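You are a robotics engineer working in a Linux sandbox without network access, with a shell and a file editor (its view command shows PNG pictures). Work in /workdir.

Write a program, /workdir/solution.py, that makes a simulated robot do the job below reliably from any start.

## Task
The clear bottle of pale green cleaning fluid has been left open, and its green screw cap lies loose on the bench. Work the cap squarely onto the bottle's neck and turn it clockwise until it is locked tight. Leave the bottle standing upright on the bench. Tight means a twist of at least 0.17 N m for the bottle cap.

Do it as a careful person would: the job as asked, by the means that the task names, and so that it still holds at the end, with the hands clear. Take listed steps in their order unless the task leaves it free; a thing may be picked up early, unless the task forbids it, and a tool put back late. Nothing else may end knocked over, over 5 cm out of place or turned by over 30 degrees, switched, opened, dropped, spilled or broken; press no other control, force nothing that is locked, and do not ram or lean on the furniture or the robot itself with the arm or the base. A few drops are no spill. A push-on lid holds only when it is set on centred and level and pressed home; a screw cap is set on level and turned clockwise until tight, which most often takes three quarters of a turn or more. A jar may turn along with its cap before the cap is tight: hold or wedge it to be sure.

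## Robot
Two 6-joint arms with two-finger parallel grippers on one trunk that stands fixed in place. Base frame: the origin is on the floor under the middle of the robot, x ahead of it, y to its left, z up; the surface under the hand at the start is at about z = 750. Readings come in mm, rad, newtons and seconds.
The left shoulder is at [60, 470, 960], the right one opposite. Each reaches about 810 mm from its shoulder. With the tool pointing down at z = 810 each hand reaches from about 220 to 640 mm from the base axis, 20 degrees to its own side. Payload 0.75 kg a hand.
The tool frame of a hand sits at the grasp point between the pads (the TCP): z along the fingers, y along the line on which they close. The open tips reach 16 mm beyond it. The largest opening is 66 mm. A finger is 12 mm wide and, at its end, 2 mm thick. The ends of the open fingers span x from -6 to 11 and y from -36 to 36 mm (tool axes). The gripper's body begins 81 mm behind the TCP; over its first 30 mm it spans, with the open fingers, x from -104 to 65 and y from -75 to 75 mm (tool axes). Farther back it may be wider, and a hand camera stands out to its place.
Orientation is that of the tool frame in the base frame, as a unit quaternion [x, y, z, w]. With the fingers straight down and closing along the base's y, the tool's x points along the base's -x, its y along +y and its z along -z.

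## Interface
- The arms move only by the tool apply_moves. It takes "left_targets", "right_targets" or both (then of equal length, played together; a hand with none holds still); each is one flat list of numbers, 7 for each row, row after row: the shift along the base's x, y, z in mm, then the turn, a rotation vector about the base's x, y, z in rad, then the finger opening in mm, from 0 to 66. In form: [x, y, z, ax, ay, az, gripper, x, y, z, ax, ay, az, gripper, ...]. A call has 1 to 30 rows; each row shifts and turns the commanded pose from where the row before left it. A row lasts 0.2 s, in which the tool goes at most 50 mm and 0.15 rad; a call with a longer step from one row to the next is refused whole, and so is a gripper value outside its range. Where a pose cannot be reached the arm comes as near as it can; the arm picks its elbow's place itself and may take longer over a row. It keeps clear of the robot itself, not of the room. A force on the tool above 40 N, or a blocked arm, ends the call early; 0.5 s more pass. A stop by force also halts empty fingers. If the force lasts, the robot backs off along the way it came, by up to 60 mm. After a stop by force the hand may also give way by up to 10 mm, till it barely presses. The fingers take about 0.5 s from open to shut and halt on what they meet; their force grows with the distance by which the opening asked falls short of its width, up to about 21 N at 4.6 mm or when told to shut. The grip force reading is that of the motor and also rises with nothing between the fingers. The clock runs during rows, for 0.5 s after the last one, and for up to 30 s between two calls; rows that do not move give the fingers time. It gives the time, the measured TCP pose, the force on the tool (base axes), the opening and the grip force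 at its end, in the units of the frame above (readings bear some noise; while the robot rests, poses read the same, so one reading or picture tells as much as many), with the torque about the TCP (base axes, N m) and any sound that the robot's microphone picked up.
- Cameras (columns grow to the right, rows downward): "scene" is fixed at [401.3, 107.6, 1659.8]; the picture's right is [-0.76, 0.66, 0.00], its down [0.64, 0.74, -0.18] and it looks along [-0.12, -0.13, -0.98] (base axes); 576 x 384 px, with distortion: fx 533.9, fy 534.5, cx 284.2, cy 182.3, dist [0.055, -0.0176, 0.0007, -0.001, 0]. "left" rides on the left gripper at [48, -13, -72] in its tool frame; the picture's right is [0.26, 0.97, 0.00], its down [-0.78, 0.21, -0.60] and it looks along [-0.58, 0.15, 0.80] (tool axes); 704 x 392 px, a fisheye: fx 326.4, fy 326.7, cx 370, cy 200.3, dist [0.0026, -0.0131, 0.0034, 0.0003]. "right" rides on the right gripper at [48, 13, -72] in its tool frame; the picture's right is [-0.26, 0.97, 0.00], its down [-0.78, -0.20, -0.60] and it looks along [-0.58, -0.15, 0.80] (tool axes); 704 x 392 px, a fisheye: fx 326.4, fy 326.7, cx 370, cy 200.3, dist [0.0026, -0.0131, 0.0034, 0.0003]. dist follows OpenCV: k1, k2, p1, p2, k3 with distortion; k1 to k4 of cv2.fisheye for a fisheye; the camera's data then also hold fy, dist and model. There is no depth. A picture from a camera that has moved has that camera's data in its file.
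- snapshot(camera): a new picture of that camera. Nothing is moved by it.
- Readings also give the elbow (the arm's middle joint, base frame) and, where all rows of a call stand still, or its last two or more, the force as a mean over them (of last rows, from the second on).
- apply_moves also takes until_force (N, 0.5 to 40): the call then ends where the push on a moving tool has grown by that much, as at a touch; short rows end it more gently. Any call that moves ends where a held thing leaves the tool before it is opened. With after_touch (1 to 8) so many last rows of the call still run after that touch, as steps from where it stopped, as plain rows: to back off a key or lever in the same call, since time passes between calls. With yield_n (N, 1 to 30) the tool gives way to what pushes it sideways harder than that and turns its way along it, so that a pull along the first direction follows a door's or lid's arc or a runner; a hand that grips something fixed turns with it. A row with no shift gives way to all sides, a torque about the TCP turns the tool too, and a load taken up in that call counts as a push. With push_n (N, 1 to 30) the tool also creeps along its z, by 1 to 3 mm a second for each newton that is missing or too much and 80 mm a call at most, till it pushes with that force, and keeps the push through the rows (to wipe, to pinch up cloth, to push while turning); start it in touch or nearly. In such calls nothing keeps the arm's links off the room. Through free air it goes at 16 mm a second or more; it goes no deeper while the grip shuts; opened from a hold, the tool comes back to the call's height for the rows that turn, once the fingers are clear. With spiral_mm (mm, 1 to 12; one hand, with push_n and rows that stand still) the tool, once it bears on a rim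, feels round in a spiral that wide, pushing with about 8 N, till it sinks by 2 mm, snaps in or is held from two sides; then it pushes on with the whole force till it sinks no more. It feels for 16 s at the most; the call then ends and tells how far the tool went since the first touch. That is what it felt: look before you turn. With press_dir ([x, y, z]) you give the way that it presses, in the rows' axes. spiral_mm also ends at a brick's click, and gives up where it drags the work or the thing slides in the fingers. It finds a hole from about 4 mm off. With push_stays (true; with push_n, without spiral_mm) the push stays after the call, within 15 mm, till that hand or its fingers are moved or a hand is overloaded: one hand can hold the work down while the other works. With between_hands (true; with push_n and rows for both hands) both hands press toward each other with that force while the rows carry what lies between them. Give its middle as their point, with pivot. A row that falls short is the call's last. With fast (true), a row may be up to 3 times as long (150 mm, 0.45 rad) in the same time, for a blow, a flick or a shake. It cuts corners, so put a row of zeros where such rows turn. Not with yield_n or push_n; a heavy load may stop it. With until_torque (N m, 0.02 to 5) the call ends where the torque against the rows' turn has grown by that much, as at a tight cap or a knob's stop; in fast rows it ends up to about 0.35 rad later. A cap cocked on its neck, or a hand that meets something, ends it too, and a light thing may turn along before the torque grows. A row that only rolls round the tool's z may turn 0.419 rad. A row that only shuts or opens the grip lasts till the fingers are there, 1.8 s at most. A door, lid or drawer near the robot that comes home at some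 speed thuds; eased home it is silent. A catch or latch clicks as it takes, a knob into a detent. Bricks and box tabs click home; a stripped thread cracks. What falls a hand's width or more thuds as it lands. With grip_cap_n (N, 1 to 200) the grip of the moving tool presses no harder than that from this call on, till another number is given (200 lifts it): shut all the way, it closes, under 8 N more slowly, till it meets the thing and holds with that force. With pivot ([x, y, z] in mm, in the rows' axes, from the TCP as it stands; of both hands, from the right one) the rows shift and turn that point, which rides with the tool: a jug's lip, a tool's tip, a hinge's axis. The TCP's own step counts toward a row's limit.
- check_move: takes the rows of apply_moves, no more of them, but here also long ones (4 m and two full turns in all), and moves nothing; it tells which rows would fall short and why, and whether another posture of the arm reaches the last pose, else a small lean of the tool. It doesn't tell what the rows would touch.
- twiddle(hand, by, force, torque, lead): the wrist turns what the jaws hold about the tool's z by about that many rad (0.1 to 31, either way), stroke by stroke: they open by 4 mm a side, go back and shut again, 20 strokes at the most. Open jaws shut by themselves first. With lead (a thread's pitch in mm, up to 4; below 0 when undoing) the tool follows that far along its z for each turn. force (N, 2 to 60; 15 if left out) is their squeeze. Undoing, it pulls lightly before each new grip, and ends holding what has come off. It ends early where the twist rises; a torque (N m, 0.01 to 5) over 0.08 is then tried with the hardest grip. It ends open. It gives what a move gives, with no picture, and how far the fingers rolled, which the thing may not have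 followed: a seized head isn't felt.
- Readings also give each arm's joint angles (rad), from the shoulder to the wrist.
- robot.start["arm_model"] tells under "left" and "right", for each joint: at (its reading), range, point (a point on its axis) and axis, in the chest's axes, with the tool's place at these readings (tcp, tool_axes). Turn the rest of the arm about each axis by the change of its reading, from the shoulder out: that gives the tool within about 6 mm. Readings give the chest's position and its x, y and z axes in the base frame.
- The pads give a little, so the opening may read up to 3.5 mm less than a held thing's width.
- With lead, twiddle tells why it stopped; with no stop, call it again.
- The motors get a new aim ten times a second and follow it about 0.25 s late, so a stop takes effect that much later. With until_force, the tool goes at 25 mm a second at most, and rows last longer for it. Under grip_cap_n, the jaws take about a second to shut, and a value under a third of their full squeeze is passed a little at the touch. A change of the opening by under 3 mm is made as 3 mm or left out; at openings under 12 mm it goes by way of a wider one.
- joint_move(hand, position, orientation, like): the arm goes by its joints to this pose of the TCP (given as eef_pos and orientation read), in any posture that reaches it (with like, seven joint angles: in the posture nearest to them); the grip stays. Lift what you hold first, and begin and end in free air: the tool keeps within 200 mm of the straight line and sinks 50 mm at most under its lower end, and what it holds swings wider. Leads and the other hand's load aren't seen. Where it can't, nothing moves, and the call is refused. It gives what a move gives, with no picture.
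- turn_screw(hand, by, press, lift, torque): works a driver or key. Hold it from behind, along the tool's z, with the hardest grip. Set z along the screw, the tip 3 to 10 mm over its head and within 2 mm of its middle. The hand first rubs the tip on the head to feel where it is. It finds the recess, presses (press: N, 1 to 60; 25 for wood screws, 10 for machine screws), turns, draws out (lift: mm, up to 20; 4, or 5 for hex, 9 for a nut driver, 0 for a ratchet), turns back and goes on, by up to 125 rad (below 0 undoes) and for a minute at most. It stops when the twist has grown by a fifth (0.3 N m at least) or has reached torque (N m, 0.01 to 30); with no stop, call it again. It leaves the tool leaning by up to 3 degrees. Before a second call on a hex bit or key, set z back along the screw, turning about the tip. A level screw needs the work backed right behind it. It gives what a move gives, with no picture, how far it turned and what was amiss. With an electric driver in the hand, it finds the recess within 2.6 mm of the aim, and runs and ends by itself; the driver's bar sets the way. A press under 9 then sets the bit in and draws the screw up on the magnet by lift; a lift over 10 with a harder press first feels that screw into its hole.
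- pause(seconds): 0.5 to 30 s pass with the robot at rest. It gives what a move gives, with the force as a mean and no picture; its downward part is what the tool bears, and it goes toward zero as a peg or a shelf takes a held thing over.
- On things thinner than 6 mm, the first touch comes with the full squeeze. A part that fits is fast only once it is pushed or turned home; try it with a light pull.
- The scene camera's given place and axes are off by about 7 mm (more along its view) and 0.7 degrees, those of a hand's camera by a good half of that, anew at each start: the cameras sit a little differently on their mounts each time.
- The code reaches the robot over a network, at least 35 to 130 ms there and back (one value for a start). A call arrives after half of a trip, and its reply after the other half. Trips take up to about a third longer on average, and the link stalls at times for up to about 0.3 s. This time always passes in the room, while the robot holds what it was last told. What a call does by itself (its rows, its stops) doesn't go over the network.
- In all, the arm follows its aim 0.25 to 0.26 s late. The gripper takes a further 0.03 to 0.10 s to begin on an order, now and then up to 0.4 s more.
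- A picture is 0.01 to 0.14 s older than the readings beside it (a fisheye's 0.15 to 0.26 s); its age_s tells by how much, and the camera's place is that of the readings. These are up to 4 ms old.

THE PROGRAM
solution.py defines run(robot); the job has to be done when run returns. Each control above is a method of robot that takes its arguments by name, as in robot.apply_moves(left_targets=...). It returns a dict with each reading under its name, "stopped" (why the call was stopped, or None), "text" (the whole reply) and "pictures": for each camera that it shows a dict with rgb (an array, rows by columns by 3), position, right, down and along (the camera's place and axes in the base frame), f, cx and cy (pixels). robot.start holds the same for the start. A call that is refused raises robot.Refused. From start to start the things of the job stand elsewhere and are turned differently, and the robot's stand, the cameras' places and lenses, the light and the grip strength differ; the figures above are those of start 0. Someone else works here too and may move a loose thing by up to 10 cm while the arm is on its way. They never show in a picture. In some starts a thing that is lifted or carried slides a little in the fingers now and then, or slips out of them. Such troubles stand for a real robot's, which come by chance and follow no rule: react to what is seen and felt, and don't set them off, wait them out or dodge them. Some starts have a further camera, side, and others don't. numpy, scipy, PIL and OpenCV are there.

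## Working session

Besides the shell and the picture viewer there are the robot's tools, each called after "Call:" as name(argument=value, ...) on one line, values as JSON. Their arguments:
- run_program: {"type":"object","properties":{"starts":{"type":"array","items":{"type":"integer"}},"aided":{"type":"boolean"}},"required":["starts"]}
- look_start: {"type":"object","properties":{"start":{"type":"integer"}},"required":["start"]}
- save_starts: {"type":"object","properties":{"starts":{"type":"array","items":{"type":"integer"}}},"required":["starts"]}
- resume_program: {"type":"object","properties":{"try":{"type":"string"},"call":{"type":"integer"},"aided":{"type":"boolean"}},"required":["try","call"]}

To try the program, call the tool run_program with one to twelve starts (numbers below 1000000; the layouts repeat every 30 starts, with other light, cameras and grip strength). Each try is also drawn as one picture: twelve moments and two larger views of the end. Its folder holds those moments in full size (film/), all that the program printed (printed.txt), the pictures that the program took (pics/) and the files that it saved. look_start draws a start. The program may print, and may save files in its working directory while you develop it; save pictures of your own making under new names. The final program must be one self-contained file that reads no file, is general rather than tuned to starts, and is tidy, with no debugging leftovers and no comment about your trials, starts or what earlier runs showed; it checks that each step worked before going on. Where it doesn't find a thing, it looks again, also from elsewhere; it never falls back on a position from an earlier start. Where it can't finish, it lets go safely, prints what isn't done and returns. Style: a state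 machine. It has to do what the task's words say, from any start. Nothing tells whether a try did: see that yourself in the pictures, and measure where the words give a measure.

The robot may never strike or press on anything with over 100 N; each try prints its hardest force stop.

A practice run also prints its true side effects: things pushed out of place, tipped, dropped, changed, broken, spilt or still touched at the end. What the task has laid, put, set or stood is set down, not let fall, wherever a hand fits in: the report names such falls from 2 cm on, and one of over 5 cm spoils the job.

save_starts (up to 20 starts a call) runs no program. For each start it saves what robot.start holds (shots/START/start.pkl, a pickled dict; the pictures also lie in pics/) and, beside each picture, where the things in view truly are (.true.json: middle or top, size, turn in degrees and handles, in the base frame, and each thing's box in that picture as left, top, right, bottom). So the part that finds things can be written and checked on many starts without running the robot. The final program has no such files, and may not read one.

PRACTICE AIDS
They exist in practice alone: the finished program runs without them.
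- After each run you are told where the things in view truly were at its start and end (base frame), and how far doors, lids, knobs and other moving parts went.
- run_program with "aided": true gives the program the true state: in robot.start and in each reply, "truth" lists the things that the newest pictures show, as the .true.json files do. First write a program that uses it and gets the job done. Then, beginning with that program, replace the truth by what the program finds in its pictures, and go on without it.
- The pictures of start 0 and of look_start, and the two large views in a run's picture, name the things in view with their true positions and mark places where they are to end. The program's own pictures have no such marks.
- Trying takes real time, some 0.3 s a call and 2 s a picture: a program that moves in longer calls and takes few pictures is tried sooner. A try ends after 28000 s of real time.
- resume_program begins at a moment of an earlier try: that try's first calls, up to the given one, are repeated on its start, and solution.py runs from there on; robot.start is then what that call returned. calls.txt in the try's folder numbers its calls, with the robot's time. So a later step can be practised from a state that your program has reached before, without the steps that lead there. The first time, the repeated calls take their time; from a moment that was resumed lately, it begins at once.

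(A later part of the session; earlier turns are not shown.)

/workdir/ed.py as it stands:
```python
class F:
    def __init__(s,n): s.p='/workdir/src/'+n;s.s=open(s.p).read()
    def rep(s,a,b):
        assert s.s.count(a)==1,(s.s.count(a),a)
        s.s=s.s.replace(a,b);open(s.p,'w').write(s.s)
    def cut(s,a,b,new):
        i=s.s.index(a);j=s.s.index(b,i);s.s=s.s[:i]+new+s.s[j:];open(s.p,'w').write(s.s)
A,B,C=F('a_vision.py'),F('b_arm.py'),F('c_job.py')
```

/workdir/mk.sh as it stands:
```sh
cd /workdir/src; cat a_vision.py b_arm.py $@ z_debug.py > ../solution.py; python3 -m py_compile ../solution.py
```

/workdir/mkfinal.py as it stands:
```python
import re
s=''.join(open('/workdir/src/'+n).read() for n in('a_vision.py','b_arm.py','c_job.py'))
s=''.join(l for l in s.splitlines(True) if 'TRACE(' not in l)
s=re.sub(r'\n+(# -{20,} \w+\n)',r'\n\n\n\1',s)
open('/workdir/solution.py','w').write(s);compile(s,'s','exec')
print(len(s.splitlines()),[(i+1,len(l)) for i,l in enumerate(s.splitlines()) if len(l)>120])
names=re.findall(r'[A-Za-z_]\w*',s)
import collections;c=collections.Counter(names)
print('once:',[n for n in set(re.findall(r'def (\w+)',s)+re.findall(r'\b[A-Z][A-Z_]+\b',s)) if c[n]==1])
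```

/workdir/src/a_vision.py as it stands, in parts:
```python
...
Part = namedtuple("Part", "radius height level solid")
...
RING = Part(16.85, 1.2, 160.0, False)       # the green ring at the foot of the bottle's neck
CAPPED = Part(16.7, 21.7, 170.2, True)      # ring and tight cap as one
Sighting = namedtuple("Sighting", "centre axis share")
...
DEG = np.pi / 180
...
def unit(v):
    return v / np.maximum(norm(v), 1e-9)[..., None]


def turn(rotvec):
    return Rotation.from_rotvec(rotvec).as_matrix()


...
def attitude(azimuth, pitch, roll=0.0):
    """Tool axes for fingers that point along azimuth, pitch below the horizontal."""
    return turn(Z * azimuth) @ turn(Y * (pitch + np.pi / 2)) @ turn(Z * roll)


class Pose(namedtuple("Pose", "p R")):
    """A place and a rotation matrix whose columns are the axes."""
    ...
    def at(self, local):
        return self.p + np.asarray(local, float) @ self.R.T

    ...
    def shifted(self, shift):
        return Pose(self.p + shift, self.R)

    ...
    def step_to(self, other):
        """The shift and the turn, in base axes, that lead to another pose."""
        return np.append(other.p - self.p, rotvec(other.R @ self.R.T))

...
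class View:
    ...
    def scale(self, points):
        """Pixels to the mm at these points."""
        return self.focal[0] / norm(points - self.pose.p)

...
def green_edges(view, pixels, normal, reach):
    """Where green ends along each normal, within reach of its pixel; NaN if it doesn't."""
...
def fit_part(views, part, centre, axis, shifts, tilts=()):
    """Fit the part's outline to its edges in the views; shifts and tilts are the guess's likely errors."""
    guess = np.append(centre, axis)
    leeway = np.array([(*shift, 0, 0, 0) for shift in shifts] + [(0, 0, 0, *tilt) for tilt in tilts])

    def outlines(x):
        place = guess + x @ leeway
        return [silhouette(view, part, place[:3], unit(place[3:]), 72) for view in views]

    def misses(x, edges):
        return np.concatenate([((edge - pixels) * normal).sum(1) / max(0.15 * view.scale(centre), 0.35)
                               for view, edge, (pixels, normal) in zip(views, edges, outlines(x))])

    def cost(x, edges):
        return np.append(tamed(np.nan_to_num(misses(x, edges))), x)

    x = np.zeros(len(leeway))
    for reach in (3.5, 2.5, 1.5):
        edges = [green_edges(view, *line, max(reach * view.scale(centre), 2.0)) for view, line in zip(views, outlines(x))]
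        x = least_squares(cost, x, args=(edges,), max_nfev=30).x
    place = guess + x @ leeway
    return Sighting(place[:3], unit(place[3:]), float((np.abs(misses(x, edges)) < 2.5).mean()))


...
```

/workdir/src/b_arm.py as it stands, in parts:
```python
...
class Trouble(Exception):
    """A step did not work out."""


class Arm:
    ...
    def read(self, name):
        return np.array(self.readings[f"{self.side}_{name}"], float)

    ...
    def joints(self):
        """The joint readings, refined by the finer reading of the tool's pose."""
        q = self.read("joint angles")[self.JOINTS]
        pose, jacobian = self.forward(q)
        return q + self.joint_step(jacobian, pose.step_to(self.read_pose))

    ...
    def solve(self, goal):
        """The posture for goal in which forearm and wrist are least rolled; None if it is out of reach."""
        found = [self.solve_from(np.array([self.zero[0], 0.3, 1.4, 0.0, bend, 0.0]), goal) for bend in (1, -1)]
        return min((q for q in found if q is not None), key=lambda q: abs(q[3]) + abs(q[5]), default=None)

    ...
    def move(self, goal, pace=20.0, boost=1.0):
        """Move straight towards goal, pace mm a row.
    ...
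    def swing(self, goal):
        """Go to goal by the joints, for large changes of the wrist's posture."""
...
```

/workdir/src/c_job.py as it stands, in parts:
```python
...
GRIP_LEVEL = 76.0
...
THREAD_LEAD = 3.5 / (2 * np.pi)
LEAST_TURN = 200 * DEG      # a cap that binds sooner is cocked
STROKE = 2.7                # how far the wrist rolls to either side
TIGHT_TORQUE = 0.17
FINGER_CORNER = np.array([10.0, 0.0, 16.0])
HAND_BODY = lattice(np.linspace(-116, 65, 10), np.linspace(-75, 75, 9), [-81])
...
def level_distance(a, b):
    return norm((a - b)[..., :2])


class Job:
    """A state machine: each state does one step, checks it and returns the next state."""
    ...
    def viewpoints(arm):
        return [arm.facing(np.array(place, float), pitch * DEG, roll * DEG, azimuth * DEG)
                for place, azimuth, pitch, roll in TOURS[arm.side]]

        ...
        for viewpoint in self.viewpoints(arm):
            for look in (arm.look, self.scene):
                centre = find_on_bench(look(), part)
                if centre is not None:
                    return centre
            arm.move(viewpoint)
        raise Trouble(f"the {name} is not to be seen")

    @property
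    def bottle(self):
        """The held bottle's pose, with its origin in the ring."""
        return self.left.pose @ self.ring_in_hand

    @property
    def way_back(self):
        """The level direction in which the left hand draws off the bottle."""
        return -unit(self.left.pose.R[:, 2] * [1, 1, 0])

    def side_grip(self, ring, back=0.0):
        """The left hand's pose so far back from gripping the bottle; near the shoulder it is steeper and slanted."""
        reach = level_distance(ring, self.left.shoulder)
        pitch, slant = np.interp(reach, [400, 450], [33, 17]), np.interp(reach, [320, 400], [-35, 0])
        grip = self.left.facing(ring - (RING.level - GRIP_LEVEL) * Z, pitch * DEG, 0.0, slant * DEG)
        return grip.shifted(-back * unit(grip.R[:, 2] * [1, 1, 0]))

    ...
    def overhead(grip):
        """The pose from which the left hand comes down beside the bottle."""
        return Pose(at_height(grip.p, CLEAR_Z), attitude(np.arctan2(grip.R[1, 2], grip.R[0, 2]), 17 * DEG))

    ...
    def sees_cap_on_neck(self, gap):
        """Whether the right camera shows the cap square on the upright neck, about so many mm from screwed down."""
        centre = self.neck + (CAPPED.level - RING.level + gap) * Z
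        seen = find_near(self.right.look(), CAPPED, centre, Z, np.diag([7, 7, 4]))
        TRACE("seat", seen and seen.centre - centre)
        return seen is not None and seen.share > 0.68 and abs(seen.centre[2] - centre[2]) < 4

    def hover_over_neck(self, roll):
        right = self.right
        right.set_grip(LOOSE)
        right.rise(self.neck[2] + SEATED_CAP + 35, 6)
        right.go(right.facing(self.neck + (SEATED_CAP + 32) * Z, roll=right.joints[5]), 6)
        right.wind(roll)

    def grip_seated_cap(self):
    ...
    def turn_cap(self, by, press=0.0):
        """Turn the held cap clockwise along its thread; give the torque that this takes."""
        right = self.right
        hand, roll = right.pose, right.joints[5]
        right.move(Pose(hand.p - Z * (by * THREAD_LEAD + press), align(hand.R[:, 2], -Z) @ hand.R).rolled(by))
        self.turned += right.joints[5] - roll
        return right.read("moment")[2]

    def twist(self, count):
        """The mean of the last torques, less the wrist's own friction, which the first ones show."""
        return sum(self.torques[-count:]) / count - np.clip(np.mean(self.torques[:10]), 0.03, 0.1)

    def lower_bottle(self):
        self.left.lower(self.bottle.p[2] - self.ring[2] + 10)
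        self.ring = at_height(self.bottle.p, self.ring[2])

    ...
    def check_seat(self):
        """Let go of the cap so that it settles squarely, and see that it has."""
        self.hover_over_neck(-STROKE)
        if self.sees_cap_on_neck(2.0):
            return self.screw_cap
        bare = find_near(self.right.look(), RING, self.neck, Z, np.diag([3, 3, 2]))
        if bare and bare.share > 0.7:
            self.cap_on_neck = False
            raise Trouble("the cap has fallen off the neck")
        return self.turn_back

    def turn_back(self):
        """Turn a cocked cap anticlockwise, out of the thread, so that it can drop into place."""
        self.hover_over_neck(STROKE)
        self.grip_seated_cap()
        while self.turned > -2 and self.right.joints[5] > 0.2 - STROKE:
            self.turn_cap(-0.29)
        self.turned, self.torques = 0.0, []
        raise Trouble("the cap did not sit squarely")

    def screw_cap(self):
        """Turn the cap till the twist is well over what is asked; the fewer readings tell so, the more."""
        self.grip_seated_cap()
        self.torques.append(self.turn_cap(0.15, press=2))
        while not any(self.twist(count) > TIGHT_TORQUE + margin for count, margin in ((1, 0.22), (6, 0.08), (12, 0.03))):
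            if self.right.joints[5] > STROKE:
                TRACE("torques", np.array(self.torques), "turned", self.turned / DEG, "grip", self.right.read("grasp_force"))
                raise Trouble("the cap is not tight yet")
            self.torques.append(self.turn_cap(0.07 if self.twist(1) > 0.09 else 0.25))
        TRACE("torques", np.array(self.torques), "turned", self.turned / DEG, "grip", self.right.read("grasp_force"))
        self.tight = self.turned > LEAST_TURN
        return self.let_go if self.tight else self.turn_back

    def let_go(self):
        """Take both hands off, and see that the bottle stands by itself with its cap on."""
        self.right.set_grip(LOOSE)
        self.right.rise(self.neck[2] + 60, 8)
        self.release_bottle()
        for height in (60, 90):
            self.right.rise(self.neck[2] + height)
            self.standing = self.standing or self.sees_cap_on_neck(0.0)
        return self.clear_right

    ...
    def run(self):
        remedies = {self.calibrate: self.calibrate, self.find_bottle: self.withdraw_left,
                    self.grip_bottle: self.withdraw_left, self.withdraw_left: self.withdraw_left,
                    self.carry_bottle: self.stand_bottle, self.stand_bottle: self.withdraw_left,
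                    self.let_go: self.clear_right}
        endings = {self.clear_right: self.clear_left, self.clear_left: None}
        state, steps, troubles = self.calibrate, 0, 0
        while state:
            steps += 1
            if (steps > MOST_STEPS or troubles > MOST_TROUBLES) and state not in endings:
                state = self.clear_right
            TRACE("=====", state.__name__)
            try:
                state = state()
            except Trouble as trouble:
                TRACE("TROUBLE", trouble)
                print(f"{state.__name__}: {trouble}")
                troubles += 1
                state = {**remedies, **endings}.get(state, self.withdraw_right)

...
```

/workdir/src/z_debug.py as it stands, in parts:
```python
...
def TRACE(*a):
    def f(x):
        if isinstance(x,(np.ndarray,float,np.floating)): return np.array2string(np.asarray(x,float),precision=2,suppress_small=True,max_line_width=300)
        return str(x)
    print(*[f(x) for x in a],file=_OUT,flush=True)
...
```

```bash
cd /workdir; grep "^cal" runs/023_start112/out.txt; sed -n '/===== find_bottle/,$p' runs/023_start112/out.txt | sed "s/  */ /g; s/M \[[^]]*\]//" | sed -n 1,26p | cut -c1-330; for s in 101 105; do grep -E "torques|OFFSET|seat " runs/023_start$s/out.txt | sed 's/  */ /g' | uniq; done; grep -h "torques" -A1 runs/023_start105/out.txt | sed 's/  */ /g' | head -5
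```

```text
cal right [ 0.    0.01  0.03 -2.71 -0.37 -2.35  0.15 -0.14 -0.08] [-3.75  0.52  4.13] doubt [0.7  0.19 0.17 0.06 0.07 0.18] 1990 0.19
cal left [-0.    0.32  0.1   2.46  0.74  1.96  0.05 -0.14 -0.02] [ 2.87 -2.8   0.35] doubt [0.7  0.25 0.15 0.07 0.06 0.2 ] 1753 0.23
===== find_bottle
#44 snap left
found ring [516.91 404.28 908.29] 0.46 0.38
#45 snap scene
scene ring [300. 74. 910.] 0.84
#46 apply l 8r [-18.2 -83.0 -12.8] [-5.7 -9.7 -22.8] > [280.2 119.2 1002.0] q7 -0.04 F [-1.6 0.3 0.0]  w 66. 0. t 68.2 
 miss [-1.77 0.81 -1.82 0.33 0.48 -0.26] of [-18.06 -81.03 -13.99]
#48 snap left
found ring [301.88 73.41 906.75] 0.78 0.81
#49 joint l > [263.7 130.1 994.8] q7 -0.05 F [4.8 -10.6 -2.7]  w 66. 0.1 t 72.2 
#50 snap scene
scene ring [300. 74. 910.] 0.83
===== grip_bottle
#51 apply l 17r [-1.7 -7.1 -167.0] [-2.7 0.8 -1.0] > [259.6 125.5 837.8] q7 -0.03 F [-3.0 4.7 10.7]  w 66. 0. t 75.8 
 ["left hand out of reach, approached as far as the arm can: row 14 (row 14: the arm would meet the robot's body; short by 6.0 mm and 0.0 rad)"]
 miss [-2.35 2.43 9.99 -0.57 0.01 -0.08] of [ 1.64 -4.1 -166.69]
#52 apply l 4r [2.4 -2.5 -10.0] [0.5 0.0 0.1] > [260.1 124.9 836.3] q7 -0.03 F [-2.9 3.5 11.1]  w 66. 0. t 76.6 
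 ["left hand out of reach, approached as far as the arm can: row 1 (row 1: the arm would meet the robot's body; short by 13.0 mm and 0.017 rad)"]
 miss [-1.85 1.84 8.49 -0.57 0. -0.08] of [ 2.35 -2.43 -9.99]
#53 apply l 4r [1.9 -1.9 -8.5] [0.5 0.0 0.1] > [260.2 124.7 836.4] q7 -0.03 F [-2.1 3.6 9.5]  w 66. 0. t 77.5 
 ["left hand out of reach, approached as far as the arm can: row 1 (row 1: the arm would meet the robot's body; short by 12.0 mm and 0.017 rad)"]
 miss [-1.74 1.64 8.59 -0.69 -0.03 -0.11] of [ 1.85 -1.84 -8.49]
TROUBLE the left hand does not get to [268. 129. 823.]
===== withdraw_left
#54 apply l 12r [3.2 3.0 168.9] [1.6 -1.5 0.7] > [263.3 127.1 1000.3] q7 -0.02 F [-0.2 -3.3 -4.6]  w 66. 0. t 80.5 
 miss [ 0.07 -0.53 -5.01 0.1 -0.02 -0.09] of [ 0. 0. 168.66]
OFFSET [-0.55 -0.63 30.8 ]
OFFSET [-1.26 -1.28 16.48]
seat [ 0.46 -0.35 0.91]
torques [-0.01 0.04 0.01 0.04 0.01 0.03 0.11 0.03 -0.01 0.08 -0.01 0.06 0.06 0.04 0.04 0.05 0.08 0.05 0.11 0.12 0.07 0.19] turned 309.22 grip 33.2
seat [-1.06 -0.28 -3.76]
torques [-0.01 0.04 0.01 0.04 0.01 0.03 0.11 0.03 -0.01 0.08 -0.01 0.06 0.06 0.04 0.04 0.05 0.08 0.05 0.11 0.12 0.07 0.19 0.26 0.3 0.39 0.29 0.34] turned 332.49 grip 32.2
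seat [-0.54 -0.52 -1.13]
OFFSET [-0.04 -0.69 30.77]
OFFSET [-1.06 -1.55 15.32]
seat [ 0.27 -0.63 0.96]
torques [ 0.04 -0.03 0.01 0.08 -0.04 0.01 0. 0.03 -0.02 0.07 0.05 0.06 0.04 0.07 0. 0.03 0.06 0.01 -0.03 0.05 -0.02 0.03] turned 309.65 grip 26.3
seat [-0.76 0.41 -2.73]
torques [ 0.04 -0.03 0.01 0.08 -0.04 0.01 0. 0.03 -0.02 0.07 0.05 0.06 0.04 0.07 0. 0.03 0.06 0.01 -0.03 0.05 -0.02 0.03 -0.01 -0.01 -0.01 0.11 0.35 0.42 0.48] turned 382.14 grip 25.9
seat [-0.02 -0.93 -1.84]
torques [ 0.04 -0.03 0.01 0.08 -0.04 0.01 0. 0.03 -0.02 0.07 0.05 0.06 0.04 0.07 0. 0.03 0.06 0.01 -0.03 0.05 -0.02 0.03] turned 309.65 grip 26.3
TROUBLE the cap is not tight yet
--
torques [ 0.04 -0.03 0.01 0.08 -0.04 0.01 0. 0.03 -0.02 0.07 0.05 0.06 0.04 0.07 0. 0.03 0.06 0.01 -0.03 0.05 -0.02 0.03 -0.01 -0.01 -0.01 0.11 0.35 0.42 0.48] turned 382.14 grip 25.9
===== let_go
```

```bash
cd /workdir && cat > src/e8.py <<'E'
def run(robot):
    job=Job(robot);left=job.left
    left.move(job.viewpoints(left)[-1])
    left.swing(job.overhead(job.side_grip(np.array([400,100,910.]),70)))
    first=True
    for y in (-50,80,200,290):
        for x in (230,270,310,350):
            o=[]
            for extra in (0,-10,-20,-30):
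                ring=np.array([x,y,908.]);g=job.side_grip(ring);R=turn(Z*extra*DEG)@g.R
                g=Pose(g.p,R);b=g.shifted(-65*unit(R[:,2]*[1,1,0]))
                P=[left.pose,job.overhead(b),b,g]
                r=robot.check_move(left_targets=[float(v) for a,c in zip(P,P[1:]) for v in (*a.step_to(c),66)])
                if first: TRACE({k:v for k,v in r.items() if not k.startswith(('left','right'))});first=False
                q=left.solve(b)
                TRACE('RES',x,y,extra,'az',round(np.arctan2(R[1,2],R[0,2])/DEG),'minx',round(b.at(HAND_BODY)[:,0].min()),'wrist',np.round(b.at([0,0,-184])),q is not None and q[2:5],r['text'][:330].replace('\n',' '))
E
sh mk.sh c_job.py e8.py
```

```text
(no output)
```

Call:
run_program(starts=[5], aided=true)

```text
start 5: the program ran to its end; ended at 11 s after 66 calls; force stops 0; side effects: none; picture: runs/024_start5/film.png
truly, at the start (base frame, mm): cleaning fluid bottle middle [497.0, 123.0, 839.0], turned 133.0 degrees; fan rotor middle [597.0, 459.0, 1156.0], turned to -0.2 degrees (shut 0.0, open 360.0); tilting fan head middle [597.0, 489.0, 1157.0], turned to -0.0 degrees (shut 0.0, open 30.0); bottle cap middle [470.0, 0.0, 758.0], turned -90.0 degrees; fan dial middle [566.0, 531.0, 951.0], turned to 0.0 degrees (shut 0.0, open 120.0)
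truly, at the end (base frame, mm): cleaning fluid bottle middle [497.0, 123.0, 839.0], turned 133.0 degrees; bottle cap middle [470.0, 0.0, 758.0], turned -90.0 degrees; speaker module middle [699.0, 256.0, 800.0], turned -85.0 degrees; fan rotor middle [597.0, 459.0, 1156.0], turned to -0.2 degrees (shut 0.0, open 360.0); fan dial middle [566.0, 531.0, 951.0], turned to 0.0 degrees (shut 0.0, open 120.0); speaker module middle [692.0, -27.0, 789.0], turned -88.0 degrees; tilting fan head middle [597.0, 489.0, 1157.0], turned to -0.0 degrees (shut 0.0, open 30.0); opened phone middle [747.0, 280.0, 800.0], turned -85.0 degrees
truly, parts that move: fan rotor turns from 0 (shut) to 360 (open) degrees: -0.2 at the start, -0.2 to -0.2 on the way, -0.2 at the end; tilting fan head turns from 0 (shut) to 30 (open) degrees: -0 at the start, -0 to -0 on the way, -0 at the end; fan dial turns from 0 (shut) to 120 (open) degrees: 0 at the start, 0 to 0 on the way, 0 at the end
```

```bash
cd /workdir && grep "^{" runs/024_start5/out.txt | cut -c1-900; grep ^RES runs/024_start5/out.txt | head -3;  grep ^RES runs/024_start5/out.txt | tail -1
```

```text
{'stopped': None, 'text': "left hand would fall short: row 2, 3 (row 2: the arm would meet the robot's body; short by 43.0 mm and 0.0 rad; no clear posture reaches the last pose from here; it does with the tool turned by [-0.035, 0.122, -0.506] rad about the base axes)", 'truth': [{'name': 'cleaning fluid bottle', 'centre': [497.0, 123.0, 839.0], 'size': [64.0, 64.0, 178.0], 'yaw': 133.0, 'tilt': 0, 'foot_top_z': [750.0, 928.0]}, {'name': 'bottle cap', 'centre': [470.0, 0.0, 758.0], 'size': [34.0, 34.0, 16.0], 'yaw': -90.0, 'tilt': 0, 'foot_top_z': [750.0, 766.0]}, {'name': 'speaker module', 'centre': [699.0, 256.0, 800.0], 'size':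 [22.0, 29.0, 4.0], 'yaw': -85.0, 'tilt': 0, 'foot_top_z': [797.0, 802.0]}, {'name': 'fan rotor', 'centre': [597.0, 459.0, 1156.0], 'moves': 'turns', 'axis': [0.0, -1.0, 0.0], 'pivot': [597.0, 523.0, 1157.0], 'now': -0.2, 'shut_open': [0.0, 360.0]}, {'name': 'f
RES 230 -50 0 az -72 minx 109 wrist [155. 179. 878.] [ 2.3  -0.   -1.03] left hand would fall short: row 2, 3 (row 2: the arm would meet the robot's body; short by 43.0 mm and 0.0 rad; no clear posture reaches the last pose from here; it does with the tool turned by [-0.035, 0.122, -0.506] rad about the base axes)
RES 230 -50 -10 az -82 minx 133 wrist [196. 189. 878.] [ 2.27 -0.36 -1.03] left hand would fall short: row 2, 3 (row 2: the arm would meet the robot's body; short by 15.0 mm and 0.0 rad; no clear posture reaches the last pose from here; it does with the tool turned by [-0.017, 0.14, -0.506] rad about the base axes)
RES 230 -50 -20 az -92 minx 159 wrist [238. 191. 878.] [ 2.19 -0.72 -1.02] left hand would fall short: row 2, 3 (row 2: the arm would meet the robot's body; short by 15.0 mm and 0.0 rad; no clear posture reaches the last pose from here; it does with the tool turned by [0.0, 0.07, -0.262] rad about the base axes)
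RES 350 290 -30 az -88 minx 268 wrist [341. 509. 924.] [ 2.35 -1.93 -1.09] every row is in reach
```

```bash
cd /workdir && grep ^RES runs/024_start5/out.txt | sed "s/RES //; s/left hand would fall short: //; s/the arm would meet the robot's //; s/ and [0-9.]* rad.*//; s/every row is in reach/ok/; s/  */ /g; s/wrist //; s/\. / /g; s/\.]/]/"
```

```text
230 -50 0 az -72 minx 109 [155 179 878] [ 2.3 -0 -1.03] row 2, 3 (row 2: body; short by 43.0 mm
230 -50 -10 az -82 minx 133 [196 189 878] [ 2.27 -0.36 -1.03] row 2, 3 (row 2: body; short by 15.0 mm
230 -50 -20 az -92 minx 159 [238 191 878] [ 2.19 -0.72 -1.02] row 2, 3 (row 2: body; short by 15.0 mm
230 -50 -30 az -102 minx 179 [280 186 878] [ 2.07 -1.05 -1.04] ok
270 -50 0 az -68 minx 140 [180 173 878] [ 2.25 -0 -0.99] row 2, 3 (row 2: body; short by 15.0 mm
270 -50 -10 az -78 minx 163 [220 186 878] [ 2.22 -0.37 -0.99] ok
270 -50 -20 az -88 minx 189 [262 191 878] [ 2.14 -0.72 -0.99] ok
270 -50 -30 az -98 minx 211 [304 189 878] [ 2.02 -1.05 -1.02] ok
310 -50 0 az -64 minx 172 [206 167 878] [ 2.19 -0 -0.95] ok
310 -50 -10 az -74 minx 194 [245 182 878] [ 2.16 -0.37 -0.95] ok
310 -50 -20 az -84 minx 219 [286 190 878] [ 2.08 -0.72 -0.96] ok
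310 -50 -30 az -94 minx 243 [328 190 878] [ 1.96 -1.05 -1 ] ok
350 -50 0 az -61 minx 206 [233 160 878] [ 2.11 -0 -0.9 ] ok
350 -50 -10 az -71 minx 226 [271 178 878] [ 2.09 -0.37 -0.9 ] ok
350 -50 -20 az -81 minx 250 [312 188 878] [ 2.01 -0.73 -0.92] ok
350 -50 -30 az -91 minx 277 [354 191 878] [ 1.88 -1.07 -0.97] ok
230 80 0 az -66 minx 95 [137 293 901] [ 2.71 -0 -1.14] row 2, 3 (row 2: body; short by 31.0 mm
230 80 -10 az -76 minx 118 [176 305 901] [ 2.68 -0.41 -1.11] row 2, 3 (row 2: body; short by 29.0 mm
230 80 -20 az -86 minx 145 [216 311 901] [ 2.6 -0.79 -1.06] row 2, 3 (row 2: body; short by 8.0 mm
230 80 -30 az -96 minx 166 [256 310 901] [ 2.48 -1.14 -1.05] row 3 (row 3: body; short by 16.0 mm
270 80 0 az -62 minx 127 [157 290 885] [ 2.66 -0 -1.28] row 2, 3 (row 2: body; short by 36.0 mm
270 80 -10 az -72 minx 148 [195 307 885] [ 2.63 -0.4 -1.24] row 2, 3 (row 2: body; short by 12.0 mm
270 80 -20 az -82 minx 172 [236 316 885] [ 2.55 -0.77 -1.19] ok
270 80 -30 az -92 minx 198 [277 319 885] [ 2.43 -1.1 -1.15] ok
310 80 0 az -57 minx 160 [180 283 878] [ 2.59 -0 -1.28] ok
310 80 -10 az -67 minx 179 [217 302 878] [ 2.56 -0.38 -1.26] ok
310 80 -20 az -77 minx 201 [257 315 878] [ 2.48 -0.75 -1.2 ] ok
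310 80 -30 az -87 minx 228 [299 321 878] [ 2.36 -1.07 -1.18] ok
350 80 0 az -53 minx 193 [206 273 878] [ 2.51 -0 -1.21] ok
350 80 -10 az -63 minx 211 [242 295 878] [ 2.49 -0.37 -1.19] ok
350 80 -20 az -73 minx 232 [281 311 878] [ 2.41 -0.73 -1.15] ok
350 80 -30 az -83 minx 257 [322 319 878] [ 2.29 -1.06 -1.14] ok
230 200 0 az -93 minx 159 [241 419 924] [ 2.71 -1.51 -0.98] ok
230 200 -10 az -103 minx 172 [279 414 924] [ 2.57 -1.75 -1.02] ok
230 200 -20 az -113 minx 188 [315 402 924] [ 2.42 -1.95 -1.09] ok
230 200 -30 az -123 minx 205 [349 384 924] [ 2.28 -2.1 -1.17] ok
270 200 0 az -78 minx 160 [223 414 924] [ 2.78 -1.14 -0.96] ok
270 200 -10 az -88 minx 188 [261 419 924] [ 2.65 -1.46 -0.96] ok
270 200 -20 az -98 minx 205 [299 417 924] [ 2.5 -1.72 -1.01] ok
270 200 -30 az -108 minx 219 [336 409 924] [ 2.36 -1.92 -1.09] ok
310 200 0 az -61 minx 163 [205 392 924] [ 2.82 -0.64 -0.96] ok
310 200 -10 az -71 minx 185 [240 408 924] [ 2.72 -1.04 -0.92] ok
310 200 -20 az -81 minx 210 [277 417 924] [ 2.59 -1.38 -0.94] ok
310 200 -30 az -91 minx 237 [315 419 924] [ 2.45 -1.66 -0.99] ok
350 200 0 az -45 minx 178 [194 354 924] [ 2.78 -0.08 -0.92] ok
350 200 -10 az -55 minx 191 [223 379 924] [ 2.74 -0.51 -0.9 ] ok
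350 200 -20 az -65 minx 210 [256 398 924] [ 2.66 -0.92 -0.88] ok
350 200 -30 az -75 minx 233 [292 411 924] [ 2.54 -1.28 -0.9 ] ok
230 290 0 az -82 minx 131 [198 507 924] [ 2.85 -1.79 -1 ] row 2, 3 (row 2: body; short by 58.0 mm
230 290 -10 az -92 minx 157 [236 509 924] [ 2.71 -1.97 -1.04] row 2, 3 (row 2: body; short by 34.0 mm
230 290 -20 az -102 minx 171 [274 505 924] [ 2.58 -2.11 -1.1 ] ok
230 290 -30 az -112 minx 186 [311 494 924] [ 2.45 -2.23 -1.17] ok
270 290 0 az -76 minx 156 [216 502 924] [ 2.8 -1.65 -1 ] row 2 (row 2: body; short by 22.0 mm
270 290 -10 az -86 minx 182 [253 509 924] [ 2.66 -1.86 -1.04] ok
270 290 -20 az -96 minx 202 [291 508 924] [ 2.52 -2.03 -1.1 ] ok
270 290 -30 az -106 minx 217 [329 501 924] [ 2.39 -2.17 -1.17] ok
310 290 0 az -71 minx 184 [238 497 924] [ 2.73 -1.54 -0.99] ok
310 290 -10 az -81 minx 209 [275 506 924] [ 2.59 -1.78 -1.02] ok
310 290 -20 az -91 minx 236 [313 509 924] [ 2.45 -1.97 -1.09] ok
310 290 -30 az -101 minx 249 [351 505 924] [ 2.31 -2.12 -1.17] ok
350 290 0 az -58 minx 196 [232 475 924] [ 2.78 -1.15 -0.96] ok
350 290 -10 az -68 minx 216 [266 493 924] [ 2.64 -1.48 -0.96] ok
350 290 -20 az -78 minx 240 [303 504 924] [ 2.5 -1.73 -1.01] ok
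350 290 -30 az -88 minx 268 [341 509 924] [ 2.35 -1.93 -1.09] ok
```

```bash
cd /workdir && python3 st.py '023*' | cut -c1-520 | grep -v start112
```

```text
023_start100 c2017/0.19 c2205/0.20 |FB |GB 0.77/0.82 |PC att90,1 ih(-0.5 0.3 10.3 1°) |CB 0 0 0 0 1 0 |SB |GB 0.78/0.72 |FN ih(-0.4 0.2 10.2 -0°) 1.00/0.93 1.00/0.93 |SC ih(1.2 0.8 9.1 3°) o(0.3 -0.2 30.4) o(-0.7 -0.3 16.0) |CS 1.00/0.92 seat [-0.26 0.47 0.87] |SCr free0.04 max0.46 turned274 grip26 |LG 1.00/0.89 seat [-0.18 2.85 -0.66] |CR |CL
023_start101 c1777/0.21 c2034/0.20 |FB |GB 0.76/0.86 |PC |CB 0 0 |SB |GB 0.79/0.93 |PC att78,1 ih(1.4 -0.5 12.2 -12°) |CB 0 0 0 0 0 0 0 0 0 |SB |GB 0.83/0.79 |FN ih(1.3 -0.4 12.1 -11°) 1.00/0.97 1.00/0.94 |SC ih(1.1 -0.3 12.4 -11°) o(-0.6 -0.6 30.8) o(-1.3 -1.3 16.5) |CS 1.00/0.93 seat [0.46 -0.35 0.91] |SCr free0.02 max0.19 turned309 grip33 !!the cap is not tight yet |WR |CS 0.99/0.89 seat [-1.06 -0.28 -3.76] |SCr free0.02 max0.39 turned332 grip32 |LG 0.99/0.90 seat [-0.54 -0.52 -1.13] |CR |CL
023_start102 c1371/0.22 c2012/0.20 |FB |GB 0.74/0.39 |PC att90,41 ih(1.2 0.2 8.4 -1°) |CB 0 13 |SB |GB 0.74/0.62 |CB 0 1 1 1 0 0 1 |SB |GB 0.85/0.58 |FN ih(1.3 0.2 8.7 -0°) 1.00/0.93 1.00/0.94 |SC ih(1.9 0.4 8.3 2°) o(0.6 0.6 30.7) o(-0.7 -0.7 15.9) |CS 1.00/0.96 seat [-0.4 -1.03 0.77] |SCr free0.05 max0.64 turned298 grip33 |LG 1.00/0.92 seat [-0.17 -0.68 -1.3] |CR |CL
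023_start104 c1394/0.21 c1832/0.21 |FB |GB 0.72/0.53 |PC att78,0 ih(2.7 0.0 11.8 -12°) |CB 0 0 0 0 0 0 1 |SB |GB 0.76/0.64 |FN ih(2.8 -0.3 11.6 -12°) 0.56/0.56 1.00/0.97 1.00/0.96 |SC ih(3.0 0.3 11.5 -12°) o(-0.4 -0.0 30.8) o(0.8 1.1 18.2) |CS 1.00/0.92 seat [-0.49 0.59 0.87] |SCr free0.05 max0.51 turned277 grip32 |LG 0.95/0.93 seat [-2.77 0.74 -1.47] |CR |CL
023_start105 c1955/0.20 c1973/0.19 |FB |GB 0.73/0.46 |PC att78,1 ih(2.2 0.4 12.1 -11°) |CB 0 0 0 1 1 0 1 1 |SB |GB 0.77/0.50 |FN ih(2.1 0.2 12.3 -11°) 0.67/0.62 1.00/1.00 |SC ih(2.1 0.2 12.2 -11°) o(-0.0 -0.7 30.8) o(-1.1 -1.6 15.3) |CS 1.00/0.88 seat [0.27 -0.63 0.96] |SCr free0.01 max0.08 turned310 grip26 !!the cap is not tight yet |WR |CS 1.00/0.82 seat [-0.76 0.41 -2.73] |SCr free0.01 max0.48 turned382 grip26 |LG 1.00/0.69 seat [-0.02 -0.93 -1.84] |CR |CL
023_start106 c1762/0.22 c2149/0.19 |FB |GB 0.73/0.65 |PC att90,3 ih(0.8 -0.4 9.8 -0°) |CB 1 0 0 0 0 |SB |GB 0.76/0.68 |FN ih(0.6 -0.2 10.1 -1°) 1.00/0.89 1.00/0.93 |SC ih(2.1 -0.0 8.8 4°) o(0.7 0.2 30.5) o(-0.2 -0.2 15.7) |CS 1.00/0.86 seat [-0.31 1.28 0.35] |SCr free0.00 max0.51 turned291 grip32 |LG 1.00/0.89 seat [-1.13 2.13 -1.21] |CR |CL
023_start107 c1382/0.22 c1650/0.21 |FB |GB 0.68/0.96 |PC att90,2 ih(1.2 0.0 8.7 -1°) |CB 17 |SB |GB 0.69/0.89 |CB 0 0 0 0 0 |SB |GB 0.77/0.49 |CB 0 0 0 0 |SB |GB 0.76/0.60 |FN ih(1.0 0.1 8.9 -0°) 1.00/0.94 1.00/0.99 |SC ih(2.5 0.4 9.1 4°) o(-0.9 -0.0 30.9) o(-1.0 -0.3 16.8) |CS 0.99/0.93 seat [0.39 0.05 0.45] |SCr free0.05 max0.55 turned273 grip32 |LG 1.00/0.92 seat [1.72 -0.26 -1.15] |CR |CL
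023_start108 c1790/0.22 c1470/0.20 |FB |GB 0.75/0.51 |PC att90,39 ih(0.5 -0.2 9.2 -1°) |CB 0 0 0 0 0 |SB |GB 0.84/0.67 |FN ih(0.4 -0.6 9.0 -0°) 0.79/0.72 1.00/0.88 |SC ih(1.6 0.2 8.2 4°) o(0.1 -0.7 31.4) o(0.1 -0.3 15.9) |CS 1.00/0.90 seat [0.08 0.67 1.2] |SCr free0.03 max0.36 turned275 grip26 |LG 1.00/0.88 seat [-1.38 2.24 -0.64] |CR |CL
023_start109 c1509/0.20 c1693/0.18 |FB |GB 0.80/0.99 |PC att90,2 ih(1.0 0.2 11.0 1°) |CB 0 0 0 0 0 0 0 |SB |GB 0.79/0.50 |FN ih(2.0 0.4 10.7 1°) 0.78/0.68 1.00/0.93 |SC ih(2.5 0.7 10.1 2°) o(-0.8 -0.2 30.8) o(-0.6 -0.9 15.4) |CS 1.00/0.99 seat [-0.29 -0.58 0.29] |SCr free0.03 max0.55 turned272 grip23 |LG 1.00/0.94 seat [0.96 -0.39 -1.42] |CR |CL
023_start110 c1817/0.19 c1720/0.20 |FB |GB 0.76/0.82 |PC |CB 0 0 0 |SB |GB 0.81/0.99 |PC att78,3 ih(1.8 -0.4 10.9 -12°) |CB 0 0 0 0 0 0 0 0 0 |SB |GB 0.83/0.61 |FN ih(1.7 -0.6 11.1 -12°) 1.00/0.94 1.00/0.99 |SC ih(1.7 -0.4 11.0 -11°) o(-0.3 0.0 30.4) o(0.2 -0.6 16.4) |CS 1.00/0.89 seat [0.59 0.73 0.87] |SCr free0.04 max0.42 turned271 grip33 |LG 1.00/0.88 seat [-0.3 0.02 -1.04] |CR |CL
023_start111 c1478/0.20 c1987/0.20 |FB |GB 0.78/0.53 |PC att90,44 ih(1.7 0.2 9.9 -1°) |CB -1 0 0 0 0 0 0 |SB |GB 0.79/0.61 |FN ih(0.6 -0.2 10.6 1°) 1.00/0.94 1.00/1.00 |SC ih(1.5 0.4 9.8 4°) o(0.0 0.3 31.1) o(-0.3 -0.4 16.1) |CS 1.00/0.90 seat [-0.88 0.17 0.4] |SCr free0.05 max0.43 turned289 grip24 |LG 1.00/0.89 seat [-2.07 0.99 -1.87] |CR |CL
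```

```bash
cd /workdir && python3 - <<'E'
from ed import *
A.rep("CAPPED = Part(16.7, 21.7, 170.2, True)","CAPPED = Part(16.7, 21.7, 169.2, True)")
A.rep('''        edges = [green_edges(view, *line, max(reach * view.scale(centre), 2.0)) for view, line in zip(views, outlines(x))]
''','''        edges = [green_edges(view, *outline, max(reach * view.scale(centre), 2.0))
                 for view, outline in zip(views, outlines(x))]
''')
B.rep('''    """A step did not work out."""
''','''    """A step did not work out; remedy is the state to go on with, where it takes a particular one."""

    def __init__(self, what, remedy=None):
        super().__init__(what)
        self.remedy = remedy
''')
C.cut('''        """The left hand's pose so far back from gripping''','''        return grip.shifted(-back''','''        """The left hand's pose so far back from gripping the bottle.

        Near the shoulder it is steeper, and near the shoulder or the trunk it comes more from the left."""
        reach = level_distance(ring, self.left.shoulder)
        pitch = np.interp(reach, [400, 450], [33, 17]) * DEG
        azimuth = min(self.left.azimuth(ring) + np.interp(reach, [320, 400], [-35, 0]) * DEG,
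                      np.interp(ring[0], [230, 450], [-102, -16]) * DEG)
        grip = Pose(ring - (RING.level - GRIP_LEVEL) * Z, attitude(azimuth, pitch))
''')
C.rep("seen.share > 0.68 and","seen.share > 0.65 and")
C.rep("LEAST_TURN = 200 * DEG      # a cap that binds sooner is cocked\n","LEAST_TURN = 200 * DEG      # a cap that binds sooner is cocked\nMOST_TURN = 720 * DEG\n")
C.rep("self.sees_cap_on_neck(2.0)","self.sees_cap_on_neck(1.5 if self.torques else 3.5)")
C.rep('''neck")
        return self.turn_back
''','''neck")
        raise Trouble("the cap does not sit squarely", self.turn_back)
''')
C.rep('''        raise Trouble("the cap did not sit squarely")
''','''        self.hover_over_neck(-STROKE)
        return self.screw_cap
''')
C.cut('''        """Turn the cap till the twist is well over''','''    def let_go(self):''','''        """Turn the cap for one stroke of the wrist, or till it is tight."""
        self.grip_seated_cap()
        self.torques.append(self.turn_cap(0.15, press=2))
        while not self.feels_tight and self.right.joints[5] < STROKE:
            self.torques.append(self.turn_cap(0.07 if self.twist(1) > 0.09 else 0.25))
        TRACE("torques", np.array(self.torques), "turned", self.turned / DEG, "grip", self.right.read("grasp_force"))
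        if not self.feels_tight:
            if self.turned > MOST_TURN:
                raise Trouble("the cap does not get tight")
            return self.check_seat
        if self.turned < LEAST_TURN:
            raise Trouble("the cap binds too soon", self.turn_back)
        self.tight = True
        return self.let_go

''')
C.rep('''    def lower_bottle(self):''','''    @property
    def feels_tight(self):
        """Whether the twist is well over what is asked; the fewer readings tell so, the more it has to be."""
        return any(self.twist(count) > TIGHT_TORQUE + margin for count, margin in ((1, 0.22), (6, 0.08), (12, 0.03)))

    def lower_bottle(self):''')
C.rep("state = {**remedies, **endings}.get(state, self.withdraw_right)","state = trouble.remedy or {**remedies, **endings}.get(state, self.withdraw_right)")
E
python3 mkfinal.py; sh mk.sh c_job.py
```

```text
1037 []
once: ['RANSAC', '__matmul__']
```

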